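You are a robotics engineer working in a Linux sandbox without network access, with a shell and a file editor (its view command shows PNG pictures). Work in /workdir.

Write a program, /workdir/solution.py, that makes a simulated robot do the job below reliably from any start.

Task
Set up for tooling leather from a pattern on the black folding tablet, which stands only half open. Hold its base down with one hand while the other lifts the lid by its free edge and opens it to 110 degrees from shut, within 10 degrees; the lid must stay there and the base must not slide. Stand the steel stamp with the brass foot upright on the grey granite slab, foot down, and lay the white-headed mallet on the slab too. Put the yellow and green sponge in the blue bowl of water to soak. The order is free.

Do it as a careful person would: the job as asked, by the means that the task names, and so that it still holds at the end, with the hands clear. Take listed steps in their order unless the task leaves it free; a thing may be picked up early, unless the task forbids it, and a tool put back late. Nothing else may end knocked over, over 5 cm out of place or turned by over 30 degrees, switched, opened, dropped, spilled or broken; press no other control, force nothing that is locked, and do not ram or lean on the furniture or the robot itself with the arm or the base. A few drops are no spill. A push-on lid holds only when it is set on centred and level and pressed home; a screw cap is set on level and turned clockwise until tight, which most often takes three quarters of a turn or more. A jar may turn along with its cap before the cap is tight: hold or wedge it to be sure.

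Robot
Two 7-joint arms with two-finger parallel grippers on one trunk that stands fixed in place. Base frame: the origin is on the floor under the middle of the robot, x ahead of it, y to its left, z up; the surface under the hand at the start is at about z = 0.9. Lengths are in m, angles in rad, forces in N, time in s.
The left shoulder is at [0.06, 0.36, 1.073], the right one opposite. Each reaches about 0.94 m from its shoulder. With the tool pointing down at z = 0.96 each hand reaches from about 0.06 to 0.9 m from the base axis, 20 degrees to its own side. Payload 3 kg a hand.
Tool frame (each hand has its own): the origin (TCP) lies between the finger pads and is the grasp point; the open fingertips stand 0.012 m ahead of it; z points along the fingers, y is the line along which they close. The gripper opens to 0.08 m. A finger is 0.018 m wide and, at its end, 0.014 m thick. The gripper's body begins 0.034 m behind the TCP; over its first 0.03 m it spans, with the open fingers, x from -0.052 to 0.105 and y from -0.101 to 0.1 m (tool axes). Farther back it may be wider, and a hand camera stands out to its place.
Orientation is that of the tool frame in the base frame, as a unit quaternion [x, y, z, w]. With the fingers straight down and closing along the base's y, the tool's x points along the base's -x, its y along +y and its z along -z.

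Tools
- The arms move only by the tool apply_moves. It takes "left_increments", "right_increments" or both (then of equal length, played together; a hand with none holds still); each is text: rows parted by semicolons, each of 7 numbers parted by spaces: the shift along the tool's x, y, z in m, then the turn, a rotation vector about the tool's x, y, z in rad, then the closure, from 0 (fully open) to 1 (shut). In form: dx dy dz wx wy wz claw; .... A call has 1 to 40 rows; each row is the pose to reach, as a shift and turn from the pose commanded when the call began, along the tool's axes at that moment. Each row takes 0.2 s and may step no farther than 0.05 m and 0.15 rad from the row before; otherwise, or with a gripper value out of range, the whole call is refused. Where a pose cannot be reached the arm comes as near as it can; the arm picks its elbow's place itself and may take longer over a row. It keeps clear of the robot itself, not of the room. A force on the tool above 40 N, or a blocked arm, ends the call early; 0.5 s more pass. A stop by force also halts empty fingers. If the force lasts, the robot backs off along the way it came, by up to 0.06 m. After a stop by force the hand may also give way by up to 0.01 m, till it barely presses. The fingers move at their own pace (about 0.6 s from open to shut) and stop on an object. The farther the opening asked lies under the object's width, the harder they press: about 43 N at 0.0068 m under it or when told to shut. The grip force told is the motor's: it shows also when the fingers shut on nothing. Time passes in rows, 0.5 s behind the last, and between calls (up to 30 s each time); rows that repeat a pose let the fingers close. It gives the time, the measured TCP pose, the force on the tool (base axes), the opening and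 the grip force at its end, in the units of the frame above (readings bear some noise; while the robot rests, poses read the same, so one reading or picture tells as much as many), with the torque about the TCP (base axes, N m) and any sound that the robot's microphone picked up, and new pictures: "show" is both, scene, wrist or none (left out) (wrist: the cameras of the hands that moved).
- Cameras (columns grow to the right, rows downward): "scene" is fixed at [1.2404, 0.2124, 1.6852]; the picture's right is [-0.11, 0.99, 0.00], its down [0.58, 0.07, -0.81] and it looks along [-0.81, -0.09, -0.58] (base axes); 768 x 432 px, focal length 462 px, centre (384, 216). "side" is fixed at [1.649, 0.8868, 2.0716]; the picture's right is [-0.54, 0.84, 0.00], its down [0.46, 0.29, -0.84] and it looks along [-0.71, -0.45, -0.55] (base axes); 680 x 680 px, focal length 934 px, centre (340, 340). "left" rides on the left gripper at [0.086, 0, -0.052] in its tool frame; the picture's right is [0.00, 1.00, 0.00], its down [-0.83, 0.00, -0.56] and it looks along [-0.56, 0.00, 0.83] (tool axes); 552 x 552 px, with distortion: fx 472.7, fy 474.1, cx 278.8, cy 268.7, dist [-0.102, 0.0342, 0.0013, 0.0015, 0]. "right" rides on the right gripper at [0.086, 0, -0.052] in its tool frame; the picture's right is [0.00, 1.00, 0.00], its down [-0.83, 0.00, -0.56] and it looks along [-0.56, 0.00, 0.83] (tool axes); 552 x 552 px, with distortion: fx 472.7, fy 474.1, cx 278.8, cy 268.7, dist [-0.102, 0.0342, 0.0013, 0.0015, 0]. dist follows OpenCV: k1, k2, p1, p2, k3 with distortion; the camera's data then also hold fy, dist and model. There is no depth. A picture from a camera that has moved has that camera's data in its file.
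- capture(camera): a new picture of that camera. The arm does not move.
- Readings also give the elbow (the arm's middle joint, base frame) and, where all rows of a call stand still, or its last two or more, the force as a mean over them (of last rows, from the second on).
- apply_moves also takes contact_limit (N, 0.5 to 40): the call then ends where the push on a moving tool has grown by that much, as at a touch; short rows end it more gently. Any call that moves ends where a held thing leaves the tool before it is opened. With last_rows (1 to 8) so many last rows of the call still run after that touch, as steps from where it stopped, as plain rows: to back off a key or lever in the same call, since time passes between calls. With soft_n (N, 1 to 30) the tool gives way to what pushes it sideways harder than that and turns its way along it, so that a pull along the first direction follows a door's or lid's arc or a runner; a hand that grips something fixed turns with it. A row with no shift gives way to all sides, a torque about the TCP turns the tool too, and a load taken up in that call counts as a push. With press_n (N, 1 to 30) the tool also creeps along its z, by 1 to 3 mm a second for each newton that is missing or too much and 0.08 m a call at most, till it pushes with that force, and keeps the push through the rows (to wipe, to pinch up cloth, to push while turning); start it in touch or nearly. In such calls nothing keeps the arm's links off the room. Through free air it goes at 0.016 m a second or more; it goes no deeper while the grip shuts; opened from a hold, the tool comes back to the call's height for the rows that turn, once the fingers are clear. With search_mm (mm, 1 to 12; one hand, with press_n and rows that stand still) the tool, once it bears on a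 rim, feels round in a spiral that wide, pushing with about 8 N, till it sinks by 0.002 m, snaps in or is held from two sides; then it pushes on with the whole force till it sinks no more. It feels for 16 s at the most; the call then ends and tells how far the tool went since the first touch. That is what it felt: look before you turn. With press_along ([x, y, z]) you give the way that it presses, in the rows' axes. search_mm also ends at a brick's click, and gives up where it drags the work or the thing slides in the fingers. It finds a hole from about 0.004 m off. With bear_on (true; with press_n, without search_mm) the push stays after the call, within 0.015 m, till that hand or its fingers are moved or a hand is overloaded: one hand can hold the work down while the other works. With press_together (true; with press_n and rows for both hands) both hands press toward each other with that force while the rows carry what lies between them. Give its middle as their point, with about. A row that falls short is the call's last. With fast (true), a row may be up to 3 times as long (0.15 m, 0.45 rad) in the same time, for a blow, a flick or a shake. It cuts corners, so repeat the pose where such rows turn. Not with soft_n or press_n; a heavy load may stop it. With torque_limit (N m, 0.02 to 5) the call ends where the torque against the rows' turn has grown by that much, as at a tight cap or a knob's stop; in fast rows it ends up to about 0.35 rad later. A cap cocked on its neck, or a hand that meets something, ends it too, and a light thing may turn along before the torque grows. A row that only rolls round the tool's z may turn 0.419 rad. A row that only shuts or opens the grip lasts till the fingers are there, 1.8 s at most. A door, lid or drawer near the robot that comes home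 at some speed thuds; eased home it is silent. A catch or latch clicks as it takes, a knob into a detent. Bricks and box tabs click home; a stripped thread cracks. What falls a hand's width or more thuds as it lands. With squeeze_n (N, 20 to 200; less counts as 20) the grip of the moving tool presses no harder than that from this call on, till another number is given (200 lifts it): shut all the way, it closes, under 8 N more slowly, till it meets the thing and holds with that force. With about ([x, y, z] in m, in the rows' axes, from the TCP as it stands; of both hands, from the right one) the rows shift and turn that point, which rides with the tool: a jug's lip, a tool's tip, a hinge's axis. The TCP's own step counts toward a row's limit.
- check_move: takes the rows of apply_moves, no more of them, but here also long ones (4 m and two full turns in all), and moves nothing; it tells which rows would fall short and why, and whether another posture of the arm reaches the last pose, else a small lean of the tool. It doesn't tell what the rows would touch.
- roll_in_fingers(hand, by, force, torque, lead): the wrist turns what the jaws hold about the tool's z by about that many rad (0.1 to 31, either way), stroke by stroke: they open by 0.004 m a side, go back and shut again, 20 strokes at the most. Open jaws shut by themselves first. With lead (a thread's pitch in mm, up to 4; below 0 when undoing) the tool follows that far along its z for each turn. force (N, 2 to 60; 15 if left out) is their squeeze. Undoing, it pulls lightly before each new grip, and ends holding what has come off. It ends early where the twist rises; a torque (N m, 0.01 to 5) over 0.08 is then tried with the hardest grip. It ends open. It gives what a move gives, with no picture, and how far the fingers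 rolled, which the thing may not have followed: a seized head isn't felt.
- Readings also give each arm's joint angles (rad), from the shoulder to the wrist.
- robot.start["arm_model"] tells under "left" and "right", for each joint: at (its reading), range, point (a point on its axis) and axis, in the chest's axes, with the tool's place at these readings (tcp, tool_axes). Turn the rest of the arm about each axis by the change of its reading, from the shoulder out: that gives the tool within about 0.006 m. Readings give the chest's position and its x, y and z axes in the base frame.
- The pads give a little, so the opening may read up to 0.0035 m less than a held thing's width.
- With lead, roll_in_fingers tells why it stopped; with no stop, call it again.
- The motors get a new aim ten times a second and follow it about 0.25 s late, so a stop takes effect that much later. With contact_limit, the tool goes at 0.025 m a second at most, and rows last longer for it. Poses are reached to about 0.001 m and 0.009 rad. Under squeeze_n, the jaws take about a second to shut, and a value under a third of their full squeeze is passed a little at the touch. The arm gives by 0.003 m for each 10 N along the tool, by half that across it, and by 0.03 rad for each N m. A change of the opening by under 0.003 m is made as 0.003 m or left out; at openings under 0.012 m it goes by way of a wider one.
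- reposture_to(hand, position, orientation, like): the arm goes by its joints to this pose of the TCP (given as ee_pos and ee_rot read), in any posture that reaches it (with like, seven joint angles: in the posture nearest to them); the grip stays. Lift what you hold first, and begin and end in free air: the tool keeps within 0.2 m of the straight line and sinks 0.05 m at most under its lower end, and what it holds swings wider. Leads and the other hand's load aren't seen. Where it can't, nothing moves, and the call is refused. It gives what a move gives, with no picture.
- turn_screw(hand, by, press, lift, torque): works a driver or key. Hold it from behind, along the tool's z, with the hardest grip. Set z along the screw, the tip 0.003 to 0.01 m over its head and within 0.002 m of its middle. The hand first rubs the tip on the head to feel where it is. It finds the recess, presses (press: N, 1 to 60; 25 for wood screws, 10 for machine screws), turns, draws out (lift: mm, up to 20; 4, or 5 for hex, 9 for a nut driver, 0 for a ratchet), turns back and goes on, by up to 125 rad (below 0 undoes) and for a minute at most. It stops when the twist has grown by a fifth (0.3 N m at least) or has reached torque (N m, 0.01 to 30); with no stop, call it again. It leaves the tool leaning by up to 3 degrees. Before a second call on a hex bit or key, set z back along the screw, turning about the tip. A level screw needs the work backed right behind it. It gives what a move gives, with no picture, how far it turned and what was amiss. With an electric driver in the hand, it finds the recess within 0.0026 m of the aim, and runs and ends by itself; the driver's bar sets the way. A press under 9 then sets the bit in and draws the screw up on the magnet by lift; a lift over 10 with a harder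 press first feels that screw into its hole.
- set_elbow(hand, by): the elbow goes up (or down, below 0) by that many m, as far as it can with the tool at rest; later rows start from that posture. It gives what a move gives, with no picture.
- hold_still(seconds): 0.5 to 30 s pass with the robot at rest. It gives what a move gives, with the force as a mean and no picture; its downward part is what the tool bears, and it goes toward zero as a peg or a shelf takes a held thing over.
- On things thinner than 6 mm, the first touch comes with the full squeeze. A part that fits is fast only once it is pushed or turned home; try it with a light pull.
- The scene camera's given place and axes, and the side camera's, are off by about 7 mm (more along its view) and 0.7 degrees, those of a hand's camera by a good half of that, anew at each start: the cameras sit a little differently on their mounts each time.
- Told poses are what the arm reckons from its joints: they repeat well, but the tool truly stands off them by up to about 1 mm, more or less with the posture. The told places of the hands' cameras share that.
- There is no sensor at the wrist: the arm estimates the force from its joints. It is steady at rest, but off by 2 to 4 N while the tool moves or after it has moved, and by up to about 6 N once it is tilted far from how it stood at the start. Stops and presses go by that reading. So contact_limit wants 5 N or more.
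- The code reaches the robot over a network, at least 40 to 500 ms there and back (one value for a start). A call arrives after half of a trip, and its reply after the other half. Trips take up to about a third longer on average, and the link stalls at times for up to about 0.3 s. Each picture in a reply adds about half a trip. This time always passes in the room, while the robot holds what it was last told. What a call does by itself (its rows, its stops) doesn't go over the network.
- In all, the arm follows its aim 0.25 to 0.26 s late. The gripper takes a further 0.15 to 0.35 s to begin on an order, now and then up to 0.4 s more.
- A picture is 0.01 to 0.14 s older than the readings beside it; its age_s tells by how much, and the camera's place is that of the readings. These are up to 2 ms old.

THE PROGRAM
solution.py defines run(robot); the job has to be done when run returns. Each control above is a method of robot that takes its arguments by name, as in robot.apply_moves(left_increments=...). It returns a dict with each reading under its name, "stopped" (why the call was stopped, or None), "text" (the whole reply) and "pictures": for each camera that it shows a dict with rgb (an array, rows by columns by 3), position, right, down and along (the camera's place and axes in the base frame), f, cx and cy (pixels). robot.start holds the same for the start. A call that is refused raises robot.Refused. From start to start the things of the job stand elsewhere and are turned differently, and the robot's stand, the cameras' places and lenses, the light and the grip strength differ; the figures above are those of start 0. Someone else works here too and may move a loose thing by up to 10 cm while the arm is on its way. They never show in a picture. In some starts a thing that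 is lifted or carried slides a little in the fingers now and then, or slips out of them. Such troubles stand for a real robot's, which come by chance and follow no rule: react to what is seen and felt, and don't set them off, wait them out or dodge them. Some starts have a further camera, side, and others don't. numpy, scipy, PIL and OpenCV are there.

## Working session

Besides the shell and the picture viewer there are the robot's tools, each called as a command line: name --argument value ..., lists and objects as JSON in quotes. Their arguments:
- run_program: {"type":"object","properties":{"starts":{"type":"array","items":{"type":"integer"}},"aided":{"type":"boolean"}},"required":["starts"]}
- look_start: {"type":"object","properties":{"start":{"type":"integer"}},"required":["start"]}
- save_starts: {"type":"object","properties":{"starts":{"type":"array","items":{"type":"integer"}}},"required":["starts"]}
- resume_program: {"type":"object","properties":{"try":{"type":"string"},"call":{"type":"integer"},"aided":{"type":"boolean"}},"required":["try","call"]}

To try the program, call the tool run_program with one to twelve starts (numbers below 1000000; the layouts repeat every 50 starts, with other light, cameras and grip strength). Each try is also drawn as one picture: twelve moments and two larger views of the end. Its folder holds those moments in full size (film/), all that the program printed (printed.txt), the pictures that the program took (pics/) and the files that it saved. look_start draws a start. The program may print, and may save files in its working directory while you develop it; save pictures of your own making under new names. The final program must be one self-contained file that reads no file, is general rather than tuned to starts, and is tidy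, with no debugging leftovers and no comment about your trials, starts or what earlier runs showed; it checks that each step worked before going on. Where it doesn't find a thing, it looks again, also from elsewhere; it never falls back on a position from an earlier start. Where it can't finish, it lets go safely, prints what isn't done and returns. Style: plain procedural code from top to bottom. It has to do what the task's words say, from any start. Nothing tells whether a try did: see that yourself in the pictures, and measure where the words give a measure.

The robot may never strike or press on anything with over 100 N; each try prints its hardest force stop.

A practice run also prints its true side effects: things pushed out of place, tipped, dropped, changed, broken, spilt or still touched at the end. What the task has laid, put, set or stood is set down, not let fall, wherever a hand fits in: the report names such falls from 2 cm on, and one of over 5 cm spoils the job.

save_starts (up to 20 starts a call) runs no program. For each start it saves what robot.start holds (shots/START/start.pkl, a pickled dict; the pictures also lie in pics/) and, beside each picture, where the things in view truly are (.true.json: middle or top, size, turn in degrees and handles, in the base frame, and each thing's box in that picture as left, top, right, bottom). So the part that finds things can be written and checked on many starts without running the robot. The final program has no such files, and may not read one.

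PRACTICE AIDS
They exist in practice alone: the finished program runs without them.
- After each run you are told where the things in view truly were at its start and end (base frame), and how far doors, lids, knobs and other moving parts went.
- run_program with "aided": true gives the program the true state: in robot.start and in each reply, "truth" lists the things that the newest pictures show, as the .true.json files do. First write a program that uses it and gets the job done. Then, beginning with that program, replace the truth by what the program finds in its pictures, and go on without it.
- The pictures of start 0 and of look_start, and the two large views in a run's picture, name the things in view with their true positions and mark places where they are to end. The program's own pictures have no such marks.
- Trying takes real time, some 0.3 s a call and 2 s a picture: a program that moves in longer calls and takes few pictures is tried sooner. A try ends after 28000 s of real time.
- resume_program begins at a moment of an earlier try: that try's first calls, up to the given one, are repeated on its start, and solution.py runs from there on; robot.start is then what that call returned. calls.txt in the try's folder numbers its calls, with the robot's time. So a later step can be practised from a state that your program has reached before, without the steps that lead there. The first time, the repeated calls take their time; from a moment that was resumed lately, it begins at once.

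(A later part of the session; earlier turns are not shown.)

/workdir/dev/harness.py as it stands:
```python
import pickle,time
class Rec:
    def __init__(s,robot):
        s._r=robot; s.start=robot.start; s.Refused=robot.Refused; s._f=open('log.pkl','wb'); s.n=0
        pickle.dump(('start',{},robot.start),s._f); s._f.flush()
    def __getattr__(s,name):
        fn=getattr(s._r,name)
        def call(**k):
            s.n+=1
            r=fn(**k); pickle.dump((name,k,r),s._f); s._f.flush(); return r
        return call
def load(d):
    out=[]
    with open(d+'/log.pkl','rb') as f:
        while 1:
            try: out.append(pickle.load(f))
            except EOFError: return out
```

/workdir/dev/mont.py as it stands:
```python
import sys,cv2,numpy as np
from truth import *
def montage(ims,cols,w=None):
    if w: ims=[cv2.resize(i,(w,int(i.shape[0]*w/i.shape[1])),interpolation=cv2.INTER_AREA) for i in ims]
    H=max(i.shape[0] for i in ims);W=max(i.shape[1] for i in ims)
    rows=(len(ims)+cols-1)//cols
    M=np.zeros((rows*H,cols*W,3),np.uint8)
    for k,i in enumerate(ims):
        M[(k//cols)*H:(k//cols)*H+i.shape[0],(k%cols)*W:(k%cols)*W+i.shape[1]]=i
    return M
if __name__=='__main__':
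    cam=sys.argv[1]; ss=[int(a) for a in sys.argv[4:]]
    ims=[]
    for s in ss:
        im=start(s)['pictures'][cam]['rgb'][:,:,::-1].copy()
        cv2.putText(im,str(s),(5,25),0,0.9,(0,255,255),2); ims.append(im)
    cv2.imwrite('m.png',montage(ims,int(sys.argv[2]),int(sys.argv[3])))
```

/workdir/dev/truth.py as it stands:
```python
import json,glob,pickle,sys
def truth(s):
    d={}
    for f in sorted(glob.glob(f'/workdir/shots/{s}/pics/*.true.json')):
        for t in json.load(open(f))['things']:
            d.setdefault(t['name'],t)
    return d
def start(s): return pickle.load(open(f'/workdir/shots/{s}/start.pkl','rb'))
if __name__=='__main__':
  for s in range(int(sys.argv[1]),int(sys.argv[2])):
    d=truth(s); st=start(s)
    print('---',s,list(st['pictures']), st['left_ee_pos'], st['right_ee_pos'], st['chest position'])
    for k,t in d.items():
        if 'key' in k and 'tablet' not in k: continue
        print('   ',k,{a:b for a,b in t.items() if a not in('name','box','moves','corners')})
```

View /workdir/dev/m.png

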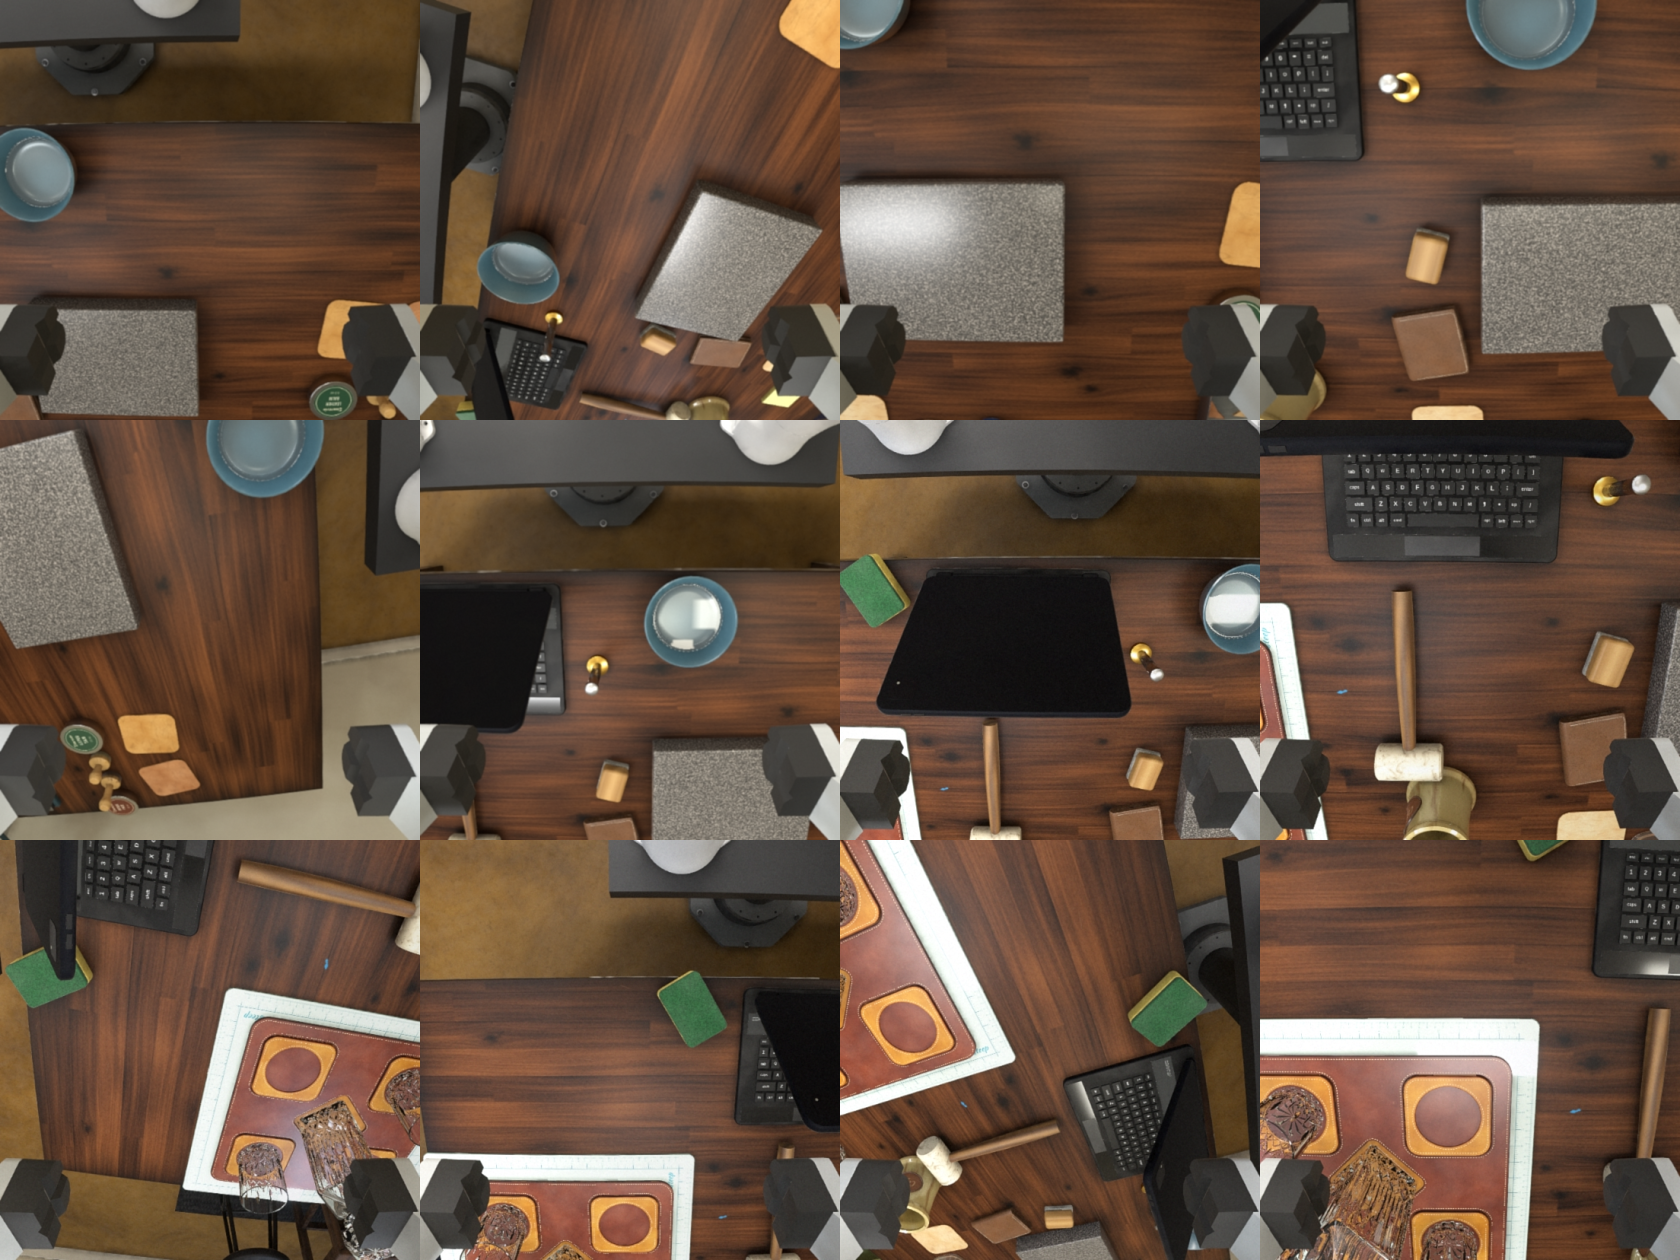

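View /workdir/dev/m2.png

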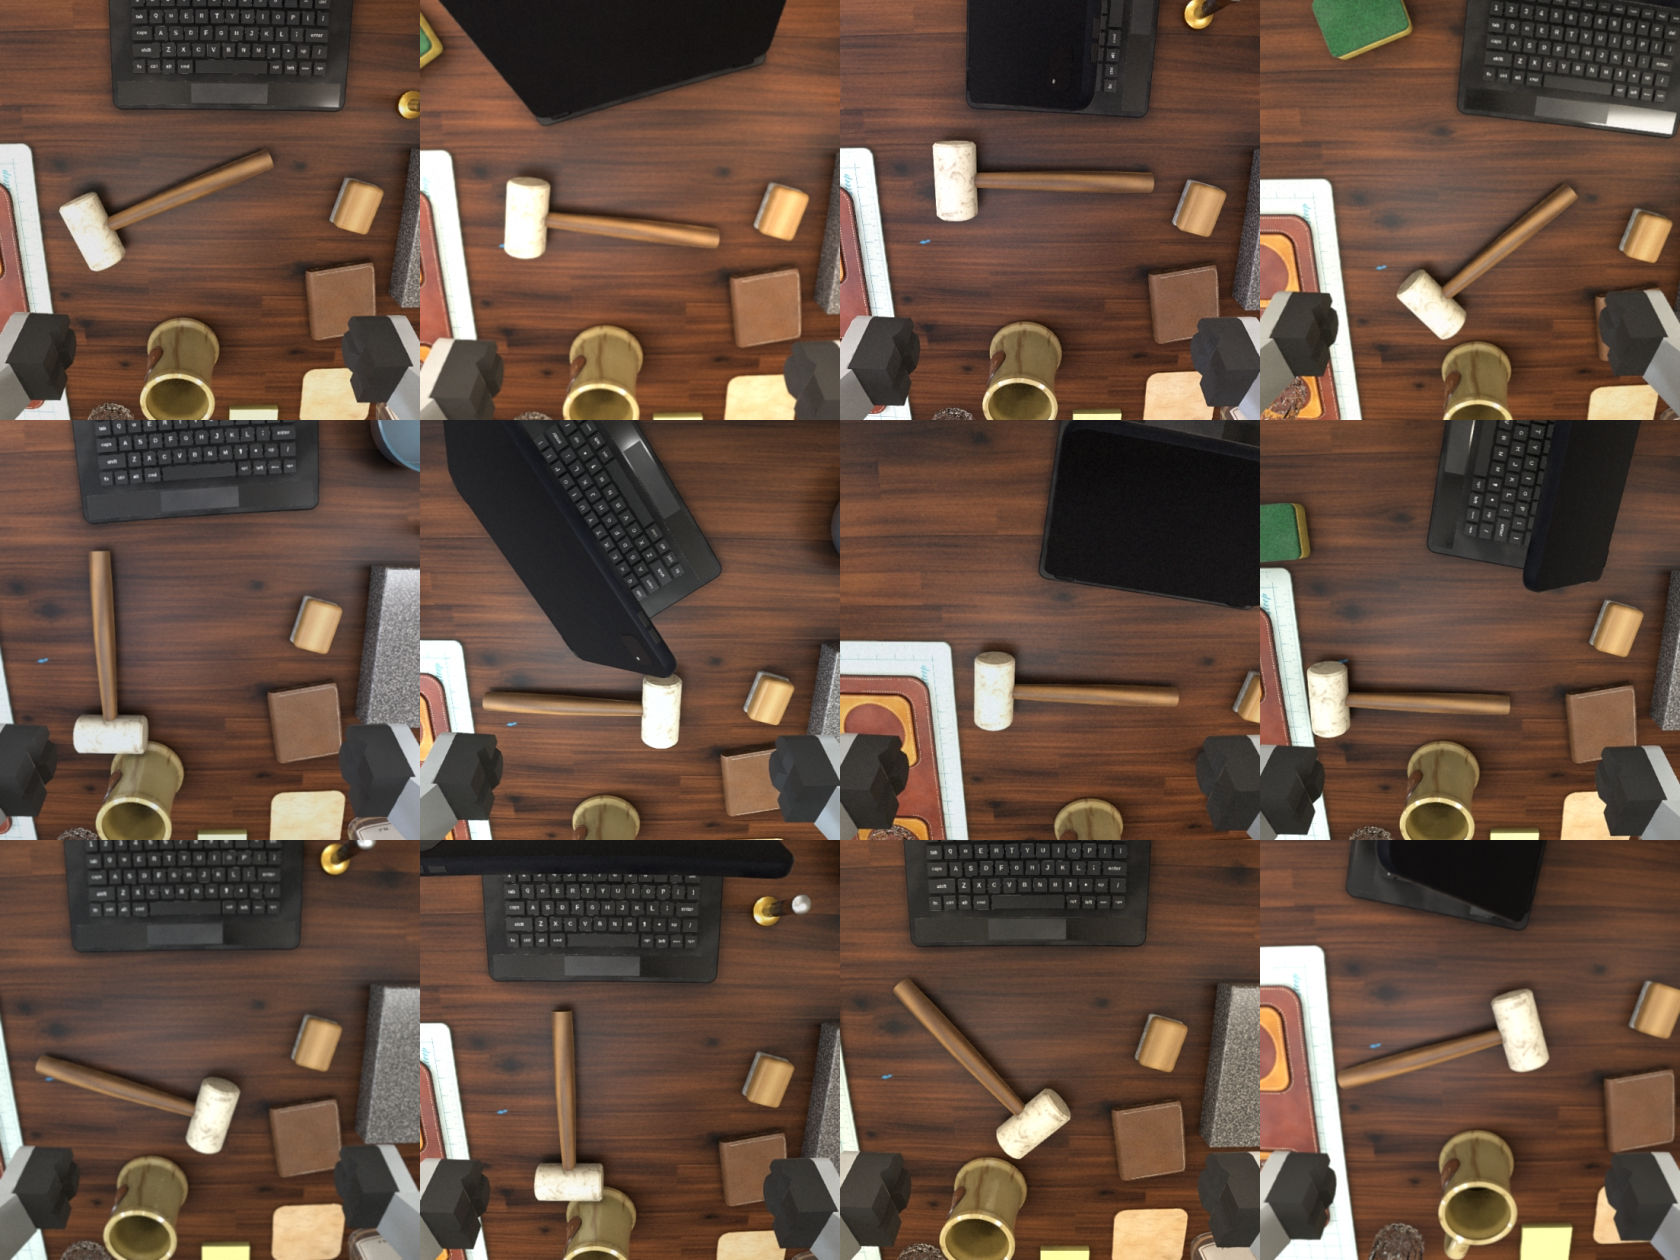

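```bash
cd /workdir/dev; cat > cal0.py <<'EOF'
import numpy as np,cv2,time,sys
from scipy.spatial.transform import Rotation
from scipy.optimize import least_squares
from harness import load
from truth import truth
np.set_printoptions(precision=4,suppress=True,linewidth=170)
def mkview(pic,hand):
    R=np.stack([pic['right'],pic['down'],pic['along']],1); u,_,vt=np.linalg.svd(R); R=u@vt
    K=np.array([[pic['f'],0,pic['cx']],[0,pic.get('fy',pic['f']),pic['cy']],[0,0,1]])
    return dict(hand=hand,R=R,p=np.array(pic['position']),K=K,dist=np.array(pic.get('dist',np.zeros(5))),rgb=pic['rgb'])
def project(v,P):
    c=(P-v['p'])@v['R']; z=np.maximum(c[...,2],1e-3); x=c[...,0]/z;y=c[...,1]/z
    k1,k2,p1,p2,k3=v['dist']; r=np.minimum(x*x+y*y,1.5); g=1+r*(k1+r*(k2+r*k3))
    K=v['K']
    return np.stack([K[0,0]*(x*g+2*p1*x*y+p2*(r+2*x*x))+K[0,2],K[1,1]*(y*g+p1*(r+2*y*y)+2*p2*x*y)+K[1,2]],-1)
X0,Y0,CELL=0.15,-0.8,0.001
gx,gy=np.meshgrid(np.arange(800)*CELL+X0,np.arange(1600)*CELL+Y0,indexing='ij')
G=np.stack([gx,gy,np.full_like(gx,0.9)],-1).astype(np.float32)
def views(d):
    L=load(d); V=[]
    for _,_,r in L:
        for h in('left','right'):
            if h in r.get('pictures',{}):
                v=mkview(r['pictures'][h],h); v['tool']=(Rotation.from_quat(r[h+'_ee_rot']).as_matrix(),np.array(r[h+'_ee_pos'])); V.append(v)
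    return V
def calib(V,off=0.0):
    sift=cv2.SIFT_create(3000,contrastThreshold=0.02); F=[]
    for v in V:
        uv=project(v,G).astype(np.float32)
        g=cv2.cvtColor(v['rgb'],cv2.COLOR_RGB2GRAY).astype(np.float32); g=np.log(g+10); g=g-cv2.GaussianBlur(g,(0,0),12); g=np.clip(128+g*300,0,255).astype(np.uint8)
        ok=np.full(g.shape,255,np.uint8); ok[370:,:140]=0; ok[370:,-140:]=0
        im=cv2.remap(g,uv[...,0],uv[...,1],cv2.INTER_LINEAR); m=cv2.erode(cv2.remap(ok,uv[...,0],uv[...,1],cv2.INTER_NEAREST),np.ones((15,15)))
        kp,de=sift.detectAndCompute(im,m)
        pt=np.array([k.pt for k in kp])-0.25; P=np.c_[X0+pt[:,1]*CELL,Y0+pt[:,0]*CELL,np.full(len(pt),0.9)]
        c=(P-v['p'])@v['R']; F.append((P,c/c[:,2:],de))
    M=[]
    for i in range(len(V)):
        for j in range(i):
            near=(np.abs(F[i][0][:,None,:2]-F[j][0][None,:,:2]).max(-1)<0.03).astype(np.uint8)
            ms=cv2.BFMatcher().knnMatch(F[i][2],F[j][2],2,mask=near)
            ms=[m[0] for m in ms if len(m)==2 and m[0].distance<0.6*m[1].distance and m[0].distance<250]
            for m in ms[::max(1,len(ms)//60)]: M.append((i,j,*F[i][1][m.queryIdx],*F[j][1][m.trainIdx]))
    M=np.array(M); I=M[:,0].astype(int);J=M[:,1].astype(int)
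    R=np.array([v['R'] for v in V]);p=np.array([v['p'] for v in V]);H=np.array([v['hand']=='right' for v in V]).astype(int)
    def rays(x):
        x=x[:12].reshape(2,6)
        R2=R@Rotation.from_rotvec(x[:,3:]).as_matrix()[H]; p2=p+np.einsum('nij,nj->ni',R,x[H,:3])
        return p2[I],np.einsum('nij,nj->ni',R2[I],M[:,2:5]+off),p2[J],np.einsum('nij,nj->ni',R2[J],M[:,5:8]+off)
    def res(x):
        a,u,b,w=rays(x); z=0.9+x[12]
        d=(a+u*((z-a[:,2])/u[:,2])[:,None]-b-w*((z-b[:,2])/w[:,2])[:,None])[:,:2]
        return np.r_[d.ravel(),x*np.r_[[0.1]*3,[0.06]*3,[0.1]*3,[0.06]*3,0.2]]
    x=np.zeros(13)
    for s in(0.004,0.0015,0.0006):
        x=least_squares(res,x,loss='cauchy',f_scale=s,x_scale=0.01).x
    e=np.hypot(*res(x)[:-13].reshape(-1,2).T)
    return x,len(M),np.mean(e<0.001),np.median(e)
if __name__=='__main__':
  for s in (0,2,3,4,10,15,17,24,27,28,33,43):
    V=views('../runs/005_start%d'%s); t=time.time()
    x,n,f,m=calib(V)
    print(s,n,round(f,2),round(m*1000,2),np.round(x*1000,1),round(time.time()-t,1))
    v=V[2];Rt,pt=v['tool']; print('     told',Rt.T@(v['p']-pt),Rt.T@v['R'][:,2],v['K'][0,0],v['K'][0,2],v['dist'][0])
    np.save('cal_%d.npy'%s,x)
EOF
python3 cal0.py
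```

```text
0 2484 0.13 6.74 [  1.2  19.8   5.   43.    1.9  -3.    2.9   0.3  -2.    0.8   2.5 -11.4   3.2] 32.2
     told [ 0.0862 -0.0003 -0.0512] [-0.562   0.0034  0.8271] 472.7 278.8 -0.102
2 2928 0.34 6.54 [  0.5  -1.5  -2.3  -9.9  -1.8   4.7  -5.1  -2.9 -10.7 -20.8   1.9  -8.4  37.7] 31.5
     told [ 0.086   0.     -0.0511] [-0.561   0.0011  0.8278] 472.7 278.8 -0.102
3 2655 0.29 4.96 [  8.6 -20.9  37.2  -5.3  -4.3   4.5  -1.3  -1.4   1.   -2.7   1.3  -0.6   1.9] 29.4
     told [ 0.0863 -0.0001 -0.0514] [-0.5617  0.0004  0.8273] 472.7 278.8 -0.102
4 2721 0.15 7.24 [  5.1  18.7   0.5  34.6   3.8 -11.1   1.7   7.1  -4.1  -5.7   0.8   3.7   2.1] 31.0
     told [ 0.0859 -0.0003 -0.0515] [-0.5609  0.001   0.8279] 472.7 278.8 -0.102
10 2810 0.23 6.92 [  6.   13.6  17.8  27.    3.5 -10.8   4.4   4.5   5.1   2.    0.7   3.2   0.8] 28.7
     told [ 0.0859 -0.0001 -0.0518] [-0.5619 -0.0017  0.8272] 472.7 278.8 -0.102
15 2827 0.23 8.81 [  2.7 -19.3  27.1  -2.1   3.5   5.7  -1.4  -0.4  -1.2   0.1   3.1  -8.6   1.5] 31.2
     told [ 0.0862  0.0004 -0.0515] [-0.5621 -0.0007  0.8271] 472.7 278.8 -0.102
17 2544 0.03 9.28 [ -3.2  15.8  -7.   23.2   3.9   1.3   5.4  -3.7  -0.3 -14.7  -7.5  -9.2  27.6] 32.4
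     told [ 0.086  -0.0002 -0.0517] [-0.5609  0.0015  0.8279] 472.7 278.8 -0.102
24 2617 0.37 7.22 [ -0.8   3.8 -11.1   0.4  -7.5  -5.7  25.8   6.7 -22.6   3.6 -32.2 -18.8  41.1] 31.2
     told [ 0.0862  0.0005 -0.0512] [-0.5621 -0.0014  0.8271] 472.7 278.8 -0.102
27 2648 0.39 5.82 [ -1.3  -2.  -10.6  -0.9  -3.5   1.3  20.2 -12.5  -4.8 -40.5 -39.9  -7.7  38.4] 33.2
     told [ 0.0856 -0.0003 -0.0508] [-0.5618  0.0014  0.8273] 472.7 278.8 -0.102
28 2746 0.14 5.79 [ 1.  25.   4.6 37.5  0.4  5.7  0.6 -1.7  2.1 -7.2  9.2  2.   1.8] 29.0
     told [ 0.0859  0.0003 -0.0515] [-0.5613  0.0018  0.8276] 472.7 278.8 -0.102
33 2938 0.21 8.53 [-0.7  4.6  2.6 -0.6  1.1  2.4 -0.1  2.2  7.5 -2.3 -1.5  0.3  0.9] 30.2
     told [ 0.0857 -0.0001 -0.0514] [-0.5615  0.0008  0.8275] 472.7 278.8 -0.102
43 3047 0.24 6.31 [-6.1 27.3 13.3 40.7 13.5 -8.8  1.4  1.9  0.1  5.   0.7 -2.6  1.4] 33.4
     told [ 0.0861  0.0002 -0.0513] [-0.5632  0.0004  0.8264] 472.7 278.8 -0.102
```

```bash
cd /workdir/dev; cat > cal1.py <<'EOF'
from cal0 import *
import pickle,os
from scipy.spatial import cKDTree
CELL=0.0012
gx,gy=np.meshgrid(np.arange(700)*CELL+X0,np.arange(1300)*CELL+Y0,indexing='ij')
G=np.stack([gx,gy,np.full_like(gx,0.9)],-1).astype(np.float32)
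def feats(v):
    sift=cv2.SIFT_create(1500,contrastThreshold=0.02)
    uv=project(v,G).astype(np.float32)
    g=cv2.cvtColor(v['rgb'],cv2.COLOR_RGB2GRAY).astype(np.float32); g=np.log(g+10); g=g-cv2.GaussianBlur(g,(0,0),12); g=np.clip(128+g*250,0,255).astype(np.uint8)
    ok=np.full(g.shape,255,np.uint8); ok[370:,:140]=0; ok[370:,-140:]=0
    im=cv2.remap(g,uv[...,0],uv[...,1],cv2.INTER_LINEAR); m=cv2.erode(cv2.remap(ok,uv[...,0],uv[...,1],cv2.INTER_NEAREST),np.ones((15,15)))
    kp=sift.detect(im,m)
    for k in kp: k.angle=0
    kp=list({k.pt:k for k in kp}.values())
    kp,de=sift.compute(im,kp)
    pt=np.array([k.pt for k in kp])-0.25; P=np.c_[X0+pt[:,1]*CELL,Y0+pt[:,0]*CELL,np.full(len(pt),0.9)]
    c=(P-v['p'])@v['R']; return P,c/c[:,2:],de
def matches(V):
    F=[feats(v) for v in V];M=[]
    for i in range(len(V)):
        for j in range(i):
            ms=cv2.BFMatcher().knnMatch(F[i][2],F[j][2],2)
            ms=[m[0] for m in ms if m[0].distance<0.7*m[1].distance and np.linalg.norm(F[i][0][m[0].queryIdx]-F[j][0][m[0].trainIdx])<0.06]
            for m in ms[::len(ms)//80+1]: M.append((i,j,*F[i][1][m.queryIdx],*F[j][1][m.trainIdx]))
    return np.array(M)
def solve(V,M,plane=0):
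    I=M[:,0].astype(int);J=M[:,1].astype(int)
    R=np.array([v['R'] for v in V]);p=np.array([v['p'] for v in V]);H=np.array([v['hand']=='right' for v in V]).astype(int)
    def rays(x):
        x=x[:12].reshape(2,6)
        R2=R@Rotation.from_rotvec(x[:,3:]).as_matrix()[H]; p2=p+np.einsum('nij,nj->ni',R,x[H,:3])
        return p2[I],np.einsum('nij,nj->ni',R2[I],M[:,2:5]),p2[J],np.einsum('nij,nj->ni',R2[J],M[:,5:8])
    def gap(x):
        a,u,b,w=rays(x); n=np.cross(u,w); nn=(n*n).sum(1)
        s=(np.cross(b-a,w)*n).sum(1)/nn
        return ((b-a)*n).sum(1)/np.sqrt(nn),a[:,2]+s*u[:,2]
    W=np.r_[[0.3]*3,[0.2]*3,[0.3]*3,[0.2]*3]
    x=np.zeros(12)
    for s in(0.003,0.0007):
        x=least_squares(lambda x:np.r_[gap(x)[0],x*W*0.3],x,loss='cauchy',f_scale=s,x_scale=0.01).x
    e,z=gap(x); t=abs(z-0.9)<0.006; sl=abs(z-0.94)<0.006
    return x,len(M),np.mean(abs(e)<0.001),np.median(abs(e)),t.sum(),np.median(z[t]),sl.sum(),np.median(z[sl])
SS=(0,2,3,4,10,15,17,24,27,28,33,43)
if __name__=='__main__':
  for s in SS:
    V=views('../runs/005_start%d'%s); t=time.time()
    M=matches(V); pickle.dump(M,open('M_%d.pkl'%s,'wb'))
    x,n,f,m,*o=solve(V,M)
    print(s,n,round(f,2),round(m*1000,2),np.round(x*1000,1),np.round(o,4),round(time.time()-t,1))
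    np.save('cal_%d.npy'%s,x)
EOF
python3 cal1.py
```

```text
0 1977 0.78 0.26 [ 1.  -2.5  3.9  5.2  2.6  3.  -0.1 -0.6  0.8  0.6  7.9 -8.6] [ 236.        0.9013 1214.        0.9396] 5.6
2 1916 0.79 0.34 [ -0.4  -1.2  -3.3 -10.4  -0.6   5.1  -4.2  -6.1   5.2  -4.6   3.1  -6.2] [ 360.        0.9003 1078.        0.9391] 5.5
3 1851 0.84 0.22 [ 0.4 -4.9  1.9 -4.  -1.8  5.4 -1.5 -1.7  2.2 -2.8  1.6 -0.8] [ 259.        0.901  1193.        0.9404] 5.2
4 1757 0.79 0.33 [ 4.9 -6.1  2.7 -6.4  3.3 -2.3 -0.5  5.8 -2.3 -6.5  4.4  4.4] [348.       0.8997 907.       0.9388] 5.1
10 2315 0.83 0.25 [-1.   1.5  7.2  1.4 11.1 -3.7  4.3  4.5  5.3  2.1  0.9  2.7] [ 440.        0.9008 1298.        0.9397] 5.4
15 1886 0.8 0.27 [ 1.4  1.3 -5.6 -0.2  5.   6.5 -1.7 -1.2 -0.1 -0.4  3.7 -8.3] [424.       0.9006 948.       0.9386] 5.3
17 1630 0.75 0.31 [ 0.5  2.6 -1.3  4.2 -0.5  1.8 -0.1  1.9  6.7  5.1  1.9 -2.5] [164.       0.9011 815.       0.9395] 5.1
24 1718 0.82 0.33 [ -0.6   3.4 -10.6   0.5  -7.7  -5.8   3.2  -2.1  -0.3   2.6   0.8   3.1] [ 154.        0.9029 1132.        0.9405] 5.6
27 2253 0.81 0.28 [ -1.3  -2.1 -10.8  -1.3  -3.4   1.3   2.7   0.8  -5.4  -0.   -2.6   7.7] [ 380.        0.9012 1262.        0.939 ] 5.4
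28 1973 0.82 0.29 [ 2.9  2.3  2.6 -0.5 -2.6  5.9  0.2 -1.6  3.1 -6.   9.6  2.6] [ 272.        0.9002 1096.        0.9395] 5.2
33 2179 0.84 0.28 [-0.8  2.1  2.7 -4.6  1.2  2.5 -0.2  1.9  7.1 -3.  -1.3 -0.2] [ 380.        0.9012 1262.        0.9402] 5.2
43 2029 0.85 0.2 [ 0.9  3.9 10.7 -2.4  1.9 -9.7  0.6  2.1  0.7  5.9  2.  -2.4] [ 308.        0.9007 1305.        0.9399] 5.6
```

```bash
cd /workdir/dev
cat > geo.py <<'EOF'
from cal0 import *
from mont import montage
def cviews(s):
    V=views('../runs/005_start%d'%s); x=np.load('cal_%d.npy'%s).reshape(2,6)
    for v in V:
        c=x[int(v['hand']=='right')]; v['p']=v['p']+v['R']@c[:3]; v['R']=v['R']@Rotation.from_rotvec(c[3:]).as_matrix()
    return V
def rect(v,o,a,b,ra,rb,res=0.0005,gam=0.55,step=0.01):
    A,B=np.meshgrid(np.arange(*ra,res),np.arange(*rb,res))
    uv=project(v,o+A[...,None]*a+B[...,None]*b).astype(np.float32)
    im=cv2.remap(v['rgb'][:,:,::-1],uv[...,0],uv[...,1],cv2.INTER_CUBIC); im=(255*(im/255.)**gam).astype(np.uint8)
    for t in np.arange(np.ceil(ra[0]/step),ra[1]/step):
        for w in np.arange(np.ceil(rb[0]/step),rb[1]/step):
            cv2.circle(im,(int(round((t*step-ra[0])/res)),int(round((w*step-rb[0])/res))),2 if t%5==0 and w%5==0 else 0,(0,255,255) if t or w else (0,0,255),-1)
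    return im
if __name__=='__main__':
    V=cviews(33); c=np.array([0.4,-0.15,0.912]); X,Y,Z=np.eye(3)
    ims=[rect(V[5],c,Y,X,(-0.16,0.16),(-0.13,0.13)),rect(V[11],c,Y,X,(-0.16,0.16),(-0.13,0.13))]
    d=np.array([np.cos(1.0437),0,np.sin(1.0437)]); pv=np.array([0.301,-0.15,0.921])
    ims+=[rect(V[k],pv,Y,d,(-0.16,0.16),(-0.02,0.24)) for k in (3,12,9,11)]
    cv2.imwrite('m.png',montage(ims,3))
EOF
python3 geo.py
```

```text
(no output)
```

View /workdir/dev/m.png

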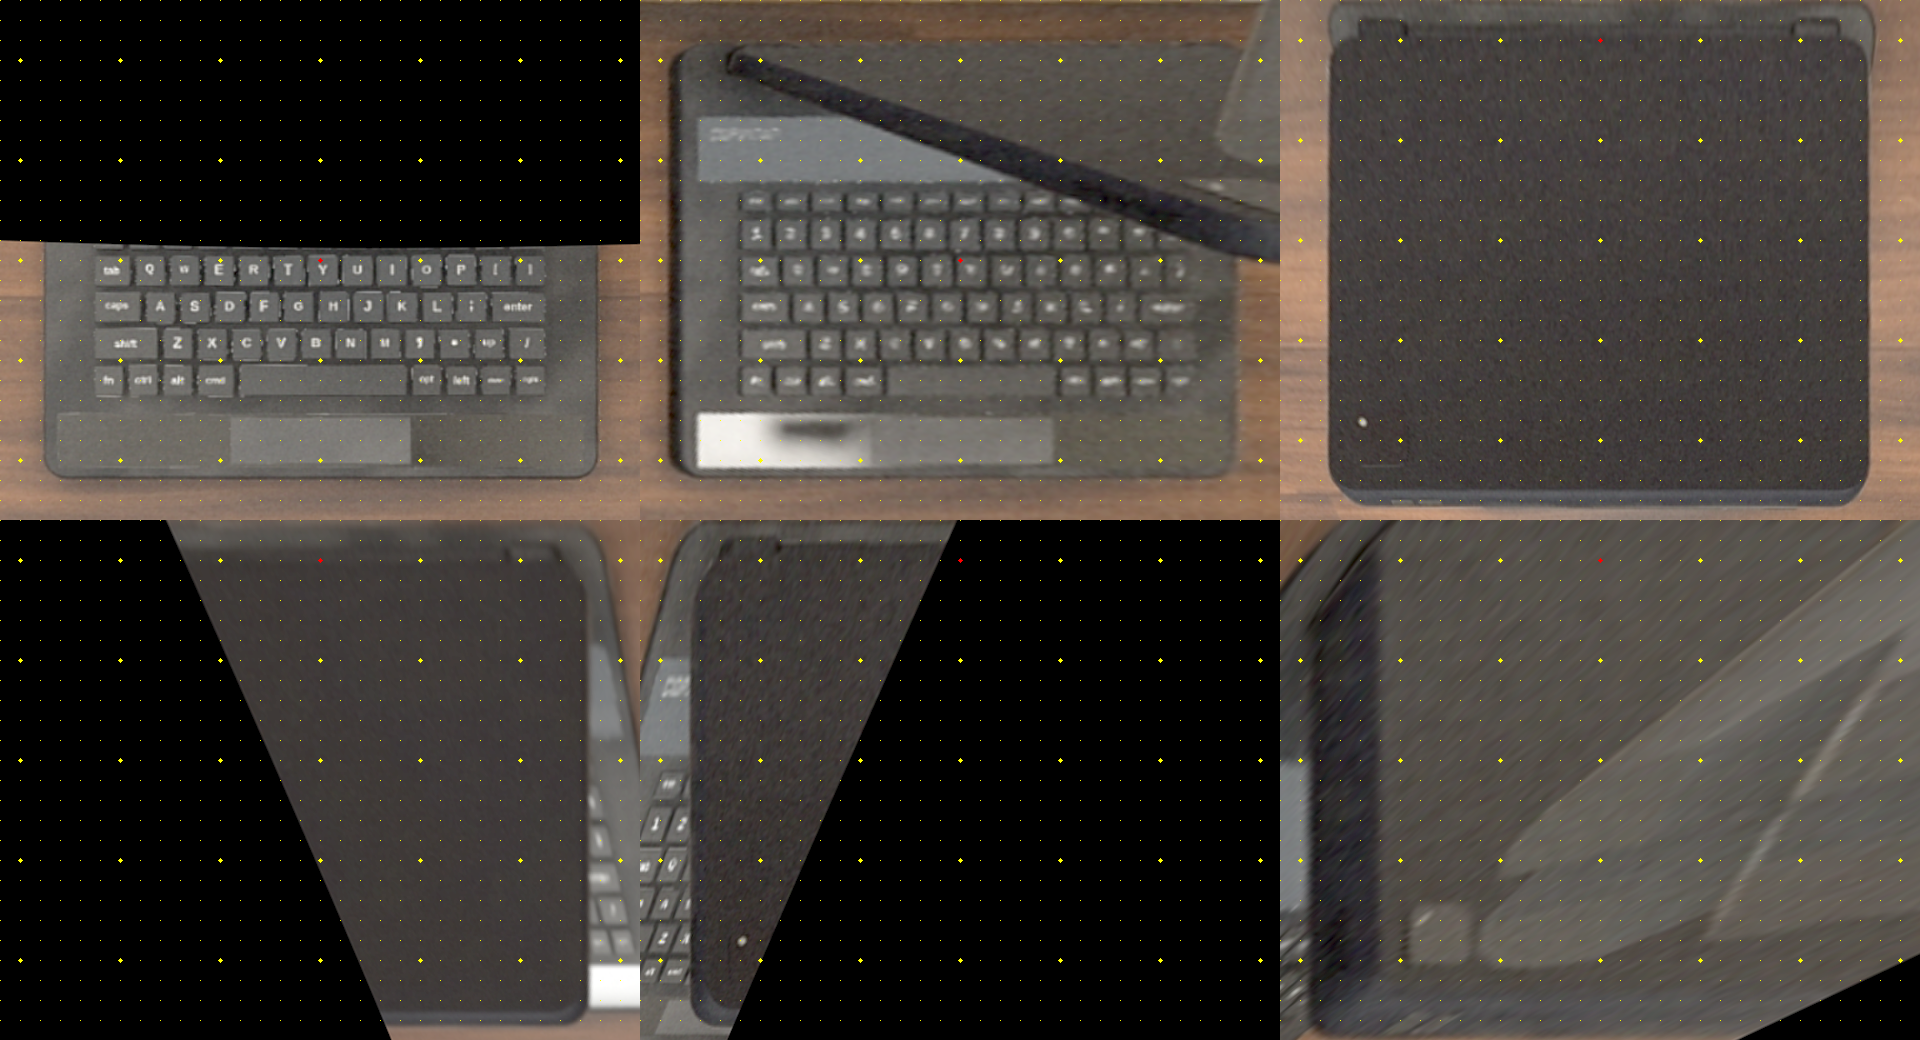

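```bash
cd /workdir/dev
cat > geo2.py <<'EOF'
from geo import *
import json
X,Y,Z=np.eye(3)
def pv(f,hand):
    j=json.load(open(f+'.json')); j['rgb']=cv2.imread(f+'.png')[:,:,::-1]; v=mkview(j,hand); c=np.load('cal_0.npy').reshape(2,6)[int(hand=='right')]
    v['p']=v['p']+v['R']@c[:3]; v['R']=v['R']@Rotation.from_rotvec(c[3:]).as_matrix(); return v
D='../runs/004_start0/pics/'
ims=[]
def side(v,c,ra,rb,res):
    d=c-v['p'];d[2]=0;d/=np.linalg.norm(d); return rect(v,c,np.cross(d,Z),-Z,ra,rb,res,gam=0.8)
ims.append(side(pv(D+'009_left','left'),np.array([0.498,0.124,0.9]),(-0.04,0.04),(-0.12,0.03),0.0003))
ims.append(side(pv(D+'011_left','left'),np.array([0.498,0.124,0.9]),(-0.04,0.04),(-0.12,0.03),0.0003))
a=np.radians(102);e=np.array([np.cos(a),np.sin(a),0])
ims.append(rect(pv(D+'006_right','right'),np.array([0.298,-0.46,0.932]),np.cross(Z,e),-e,(-0.05,0.05),(-0.075,0.075),0.0003,gam=.8))
ims.append(rect(pv(D+'007_left','left'),np.array([0.513,0.534,0.957]),Y,X,(-0.075,0.075),(-0.075,0.075),0.0003,gam=.8))
top=np.hstack([i[:500] for i in ims])
V=cviews(3);a=np.radians(-91);e=np.array([np.cos(a),np.sin(a),0]);
e3=e*np.cos(.055)+Z*np.sin(.055)
m=[rect(V[k],np.array([0.59,-0.131,0.919]),e3,np.cross(e,Z),(-0.15,0.15),(-0.06,0.06),0.0004,gam=.8) for k in (5,0)]
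m=np.hstack(m); W=max(m.shape[1],top.shape[1])
cv2.imwrite('m.png',np.vstack([np.pad(i,((0,0),(0,W-i.shape[1]),(0,0))) for i in (top,m)]))
from truth import *
for s in (0,5,18,20): print(truth(s)['casing sponge'])
EOF
python3 geo2.py
```

```text
{'name': 'casing sponge', 'centre': [0.298, -0.46, 0.916], 'corners': [[0.337, -0.498, 0.903], [0.318, -0.41, 0.917], [0.259, -0.423, 0.929], [0.278, -0.51, 0.903]], 'top_z': 0.932}
{'name': 'casing sponge', 'centre': [0.307, -0.347, 0.916], 'corners': [[0.34, -0.389, 0.903], [0.334, -0.3, 0.917], [0.274, -0.305, 0.903], [0.281, -0.394, 0.903]], 'top_z': 0.932}
{'name': 'casing sponge', 'centre': [0.335, -0.34, 0.916], 'corners': [[0.386, -0.322, 0.903], [0.299, -0.3, 0.917], [0.284, -0.358, 0.903], [0.371, -0.38, 0.903]], 'top_z': 0.932}
{'name': 'casing sponge', 'centre': [0.457, -0.33, 0.916], 'corners': [[0.508, -0.314, 0.917], [0.422, -0.289, 0.929], [0.406, -0.346, 0.917], [0.492, -0.371, 0.903]], 'top_z': 0.932}
```

View /workdir/dev/m.png

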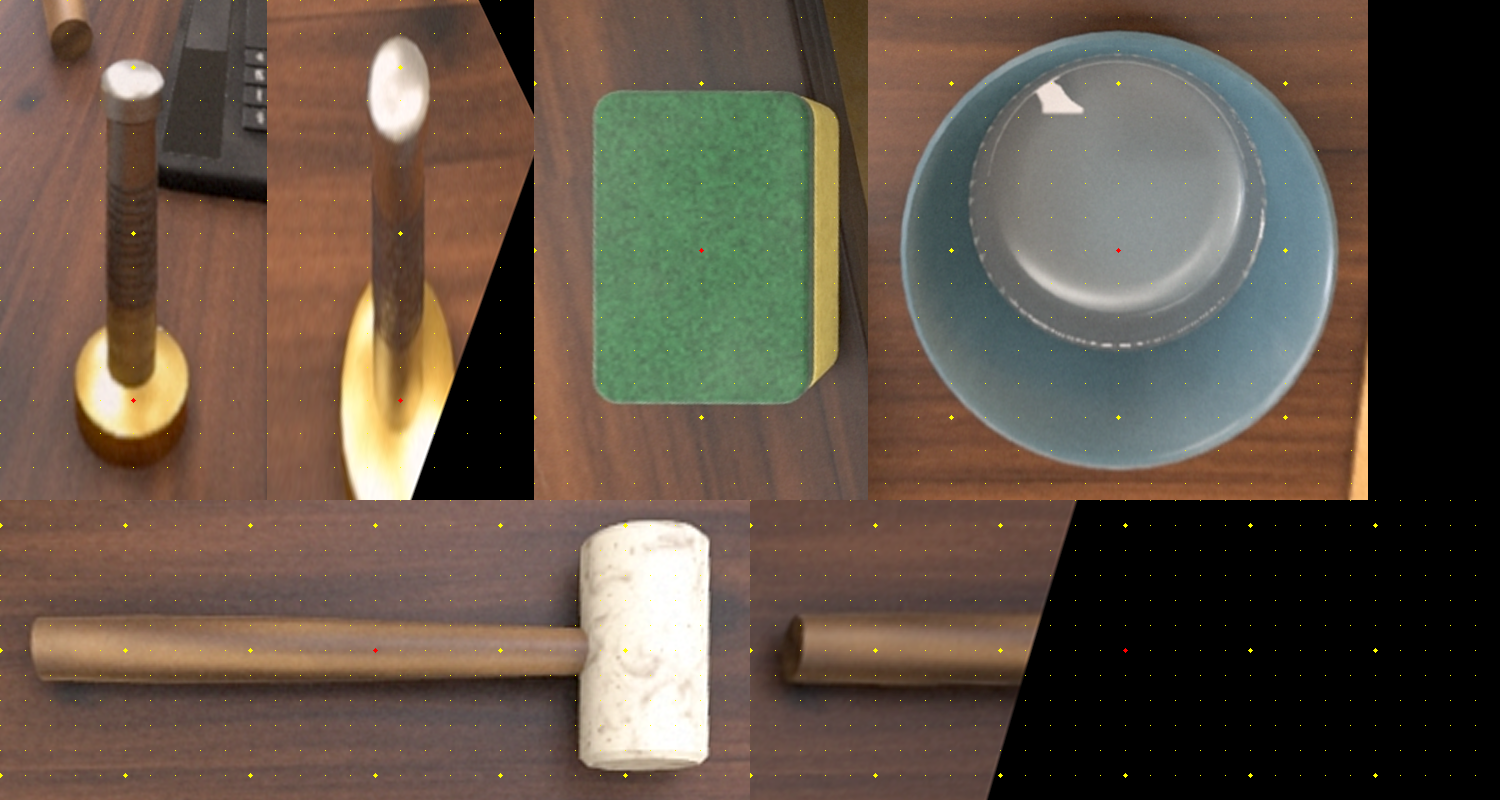

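```bash
cd /workdir/dev
cat > col.py <<'EOF'
from geo import *
from cal1 import SS
X,Y,Z=np.eye(3)
def samp(v,P):
    uv=project(v,P); ok=(uv>5).all(1)&(uv<546).all(1)&~((uv[:,1]>370)&((uv[:,0]<130)|(uv[:,0]>420)))
    im=cv2.GaussianBlur(v['rgb'].astype(np.float32),(0,0),1.2); u=uv[ok].round().astype(int); return im[u[:,1],u[:,0]]
rng=np.random.default_rng(0)
def f(c):
    c=np.concatenate(c)+4; 
    if len(c)<10: return ' '*17
    return '%3d %+.2f %+.2f |'%(np.median(c[:,1]),np.median(np.log(c[:,0]/c[:,1])),np.median(np.log(c[:,2]/c[:,1])))
print('     table            slab             base             head             handle           green            brass            bowl')
for s in SS:
    V=cviews(s);t=truth(s);u=lambda:rng.uniform(-1,1,(60,1))
    sl=np.array(t['granite tooling slab']['top']); m=t['tooling mallet'];a=np.radians(m['yaw']);e=np.array([np.cos(a),np.sin(a),0]);mc=np.array(m['centre'])
    tb=t['keyboard tablet'];a=np.radians(tb['yaw']+90);fr=np.array([np.cos(a),np.sin(a),0]); an=u()*np.pi; ring=np.cos(an)*X+np.sin(an)*Y
    P=[sl-0.04*Z-0.13*X+u()*0.02*X+u()*0.5*Y-0.2*Y,sl+u()*0.08*X+u()*0.11*Y,np.array(tb['centre'])+fr*0.072+u()*0.12*np.cross(Z,fr),mc+0.1075*e+0.015*Z+u()*0.03*np.cross(Z,e)+u()*0.01*e,mc+u()*0.07*e,np.array(t['casing sponge']['centre'])+0.016*Z+u()*0.02*X+u()*0.02*Y,np.array(t['rosette stamp']['centre'])-0.037*Z+0.013*ring,np.array(t['casing bowl']['centre'])+0.025*Z+0.058*ring]
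    for h in('left','right'):
        print('%2d'%s,h[0],*[f([samp(v,p) for v in V if v['hand']==h]) for p in P])
EOF
python3 col.py
```

```text
     table            slab             base             head             handle           green            brass            bowl
 0 l  74 +0.34 -0.18 | 143 +0.11 -0.09 |  53 +0.09 -0.04 |                   141 +0.27 -0.21 |                   183 +0.25 -0.56 | 113 -0.25 +0.06 |
 0 r  72 +0.34 -0.21 |                    46 +0.06 -0.04 | 244 +0.01 -0.06 | 120 +0.28 -0.35 | 118 -0.50 -0.41 | 116 +0.28 -0.62 |                  
 2 l  63 +0.35 -0.24 | 121 +0.07 -0.10 |  49 +0.04 -0.05 | 205 +0.07 -0.18 | 116 +0.28 -0.37 |                   181 +0.20 -0.62 |  92 -0.30 +0.04 |
 2 r  76 +0.37 -0.24 |                    42 +0.09 -0.09 | 258 +0.00 -0.07 | 134 +0.31 -0.37 | 126 -0.47 -0.44 | 113 +0.34 -0.66 |                  
 3 l  59 +0.37 -0.18 | 115 +0.09 -0.04 |  35 +0.07 +0.01 | 198 +0.10 -0.14 | 105 +0.31 -0.32 |                   166 +0.23 -0.60 |  88 -0.29 +0.10 |
 3 r  66 +0.34 -0.15 | 137 +0.07 -0.03 |  44 +0.05 +0.01 | 255 +0.01 -0.05 | 111 +0.30 -0.31 | 132 -0.49 -0.35 | 173 +0.23 -0.67 |                  
 4 l  77 +0.42 -0.29 | 144 +0.13 -0.14 |  52 +0.12 -0.10 | 243 +0.06 -0.15 | 134 +0.32 -0.34 |                   187 +0.26 -0.61 | 104 -0.23 -0.01 |
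 4 r  81 +0.35 -0.24 |                    53 +0.05 -0.08 | 256 +0.01 -0.05 | 142 +0.26 -0.34 | 119 -0.51 -0.44 |  20 +0.11 -0.07 |                  
10 l  90 +0.27 -0.11 | 169 -0.00 +0.01 |  61 -0.03 +0.07 |                   131 +0.20 -0.19 |                   228 +0.08 -0.41 | 129 -0.38 +0.16 |
10 r  81 +0.30 -0.12 | 138 +0.02 -0.02 |  53 +0.00 +0.03 | 250 -0.01 -0.01 | 131 +0.21 -0.21 | 133 -0.56 -0.34 | 133 +0.23 -0.39 | 155 -0.29 +0.13 |
15 l  63 +0.34 -0.21 | 120 +0.05 -0.06 |  30 +0.01 -0.02 | 228 +0.03 -0.11 | 105 +0.28 -0.32 |                   123 +0.23 -0.67 |  96 -0.33 +0.09 |
15 r  77 +0.22 -0.11 |                    35 -0.01 +0.00 | 249 -0.01 -0.01 | 114 +0.25 -0.31 | 128 -0.53 -0.36 |                    96 -0.19 +0.11 |
17 l  72 +0.42 -0.25 | 128 +0.12 -0.09 |  41 +0.10 -0.05 | 246 +0.04 -0.14 | 122 +0.35 -0.42 |                   158 +0.27 -0.63 | 101 -0.24 +0.05 |
17 r  72 +0.36 -0.22 |                    38 +0.03 -0.00 | 235 -0.01 -0.07 | 122 +0.29 -0.41 | 111 -0.51 -0.40 |                                    
24 l  67 +0.35 -0.21 | 133 +0.09 -0.08 |  18 +0.15 -0.02 |                   118 +0.33 -0.42 |                   154 +0.27 -0.63 |  90 -0.29 +0.06 |
24 r  69 +0.12 -0.21 | 135 +0.04 -0.07 |  50 +0.01 -0.02 | 250 +0.01 -0.08 | 120 +0.28 -0.41 | 115 -0.52 -0.40 |                                    
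27 l  88 +0.30 -0.17 | 169 +0.04 -0.04 |  61 +0.01 +0.00 | 258 +0.00 -0.02 | 139 +0.26 -0.29 |                   230 +0.08 -0.52 | 129 -0.31 +0.09 |
27 r  69 +0.31 -0.18 | 117 +0.03 -0.05 |  42 +0.01 -0.01 | 234 +0.02 -0.09 | 112 +0.24 -0.25 | 106 -0.53 -0.38 | 153 +0.21 -0.66 |                  
28 l  70 +0.33 -0.23 | 125 +0.05 -0.08 |  49 +0.02 -0.02 |                    89 +0.28 -0.32 |                   187 +0.19 -0.49 | 110 -0.32 +0.05 |
28 r  68 +0.33 -0.21 |                    47 +0.03 -0.04 | 242 +0.03 -0.10 | 124 +0.24 -0.27 | 117 -0.51 -0.40 | 102 +0.19 -0.48 | 115 -0.09 +0.01 |
33 l  63 +0.36 -0.25 | 120 +0.07 -0.10 |  41 +0.04 -0.06 | 218 +0.07 -0.18 |  73 +0.32 -0.35 |                   166 +0.24 -0.61 |  93 -0.29 +0.05 |
33 r  67 +0.35 -0.25 | 122 +0.08 -0.12 |  40 +0.06 -0.07 | 248 +0.03 -0.14 | 116 +0.29 -0.34 | 121 -0.49 -0.45 |                                    
43 l  62 +0.32 -0.18 | 130 +0.04 -0.04 |  16 +0.08 +0.03 | 230 +0.04 -0.11 | 111 +0.25 -0.21 |                   163 +0.23 -0.54 |  90 -0.33 +0.10 |
43 r  67 +0.35 -0.22 |                    41 +0.03 -0.03 | 243 +0.04 -0.11 | 109 +0.28 -0.32 | 109 -0.52 -0.40 |                                    
```

```bash
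cd /workdir/dev; cat > col2.py <<'EOF'
from geo import *
from geo2 import pv,D
def feat(v):
    im=np.log(cv2.GaussianBlur(v['rgb'].astype(np.float32),(0,0),1.0)+6)
    a=im[...,0]-im[...,1];b=im[...,2]-im[...,1];l=im[...,1]; return a,b,l
V=[cviews(28)[5],cviews(10)[0],cviews(24)[7],cviews(17)[12],pv(D+'009_left','left'),pv(D+'006_right','right')]
rows=[]
for v in V:
    a,b,l=feat(v); t=(a>0.15)&(b>-0.4); l=l-np.median(l[t]); print(np.median(a[t]),np.median(b[t]))
    cm=lambda x,lo,hi:cv2.applyColorMap(np.clip((x-lo)/(hi-lo)*255,0,255).astype(np.uint8),cv2.COLORMAP_TURBO)
    rows.append([v['rgb'][:,:,::-1],cm(a,-0.2,0.6),cm(-b-0.7*a,-0.2,0.6),cm(l,-1,1.5)])
cv2.imwrite('m.png',montage([r[k] for k in range(4) for r in rows],6,320))
EOF
python3 col2.py | tail -6
```

```text
0.33820248 -0.2311089
0.30091906 -0.17398024
0.34593964 -0.20464897
0.3910308 -0.24620366
0.3795998 -0.21828783
0.37996578 -0.27407944
```

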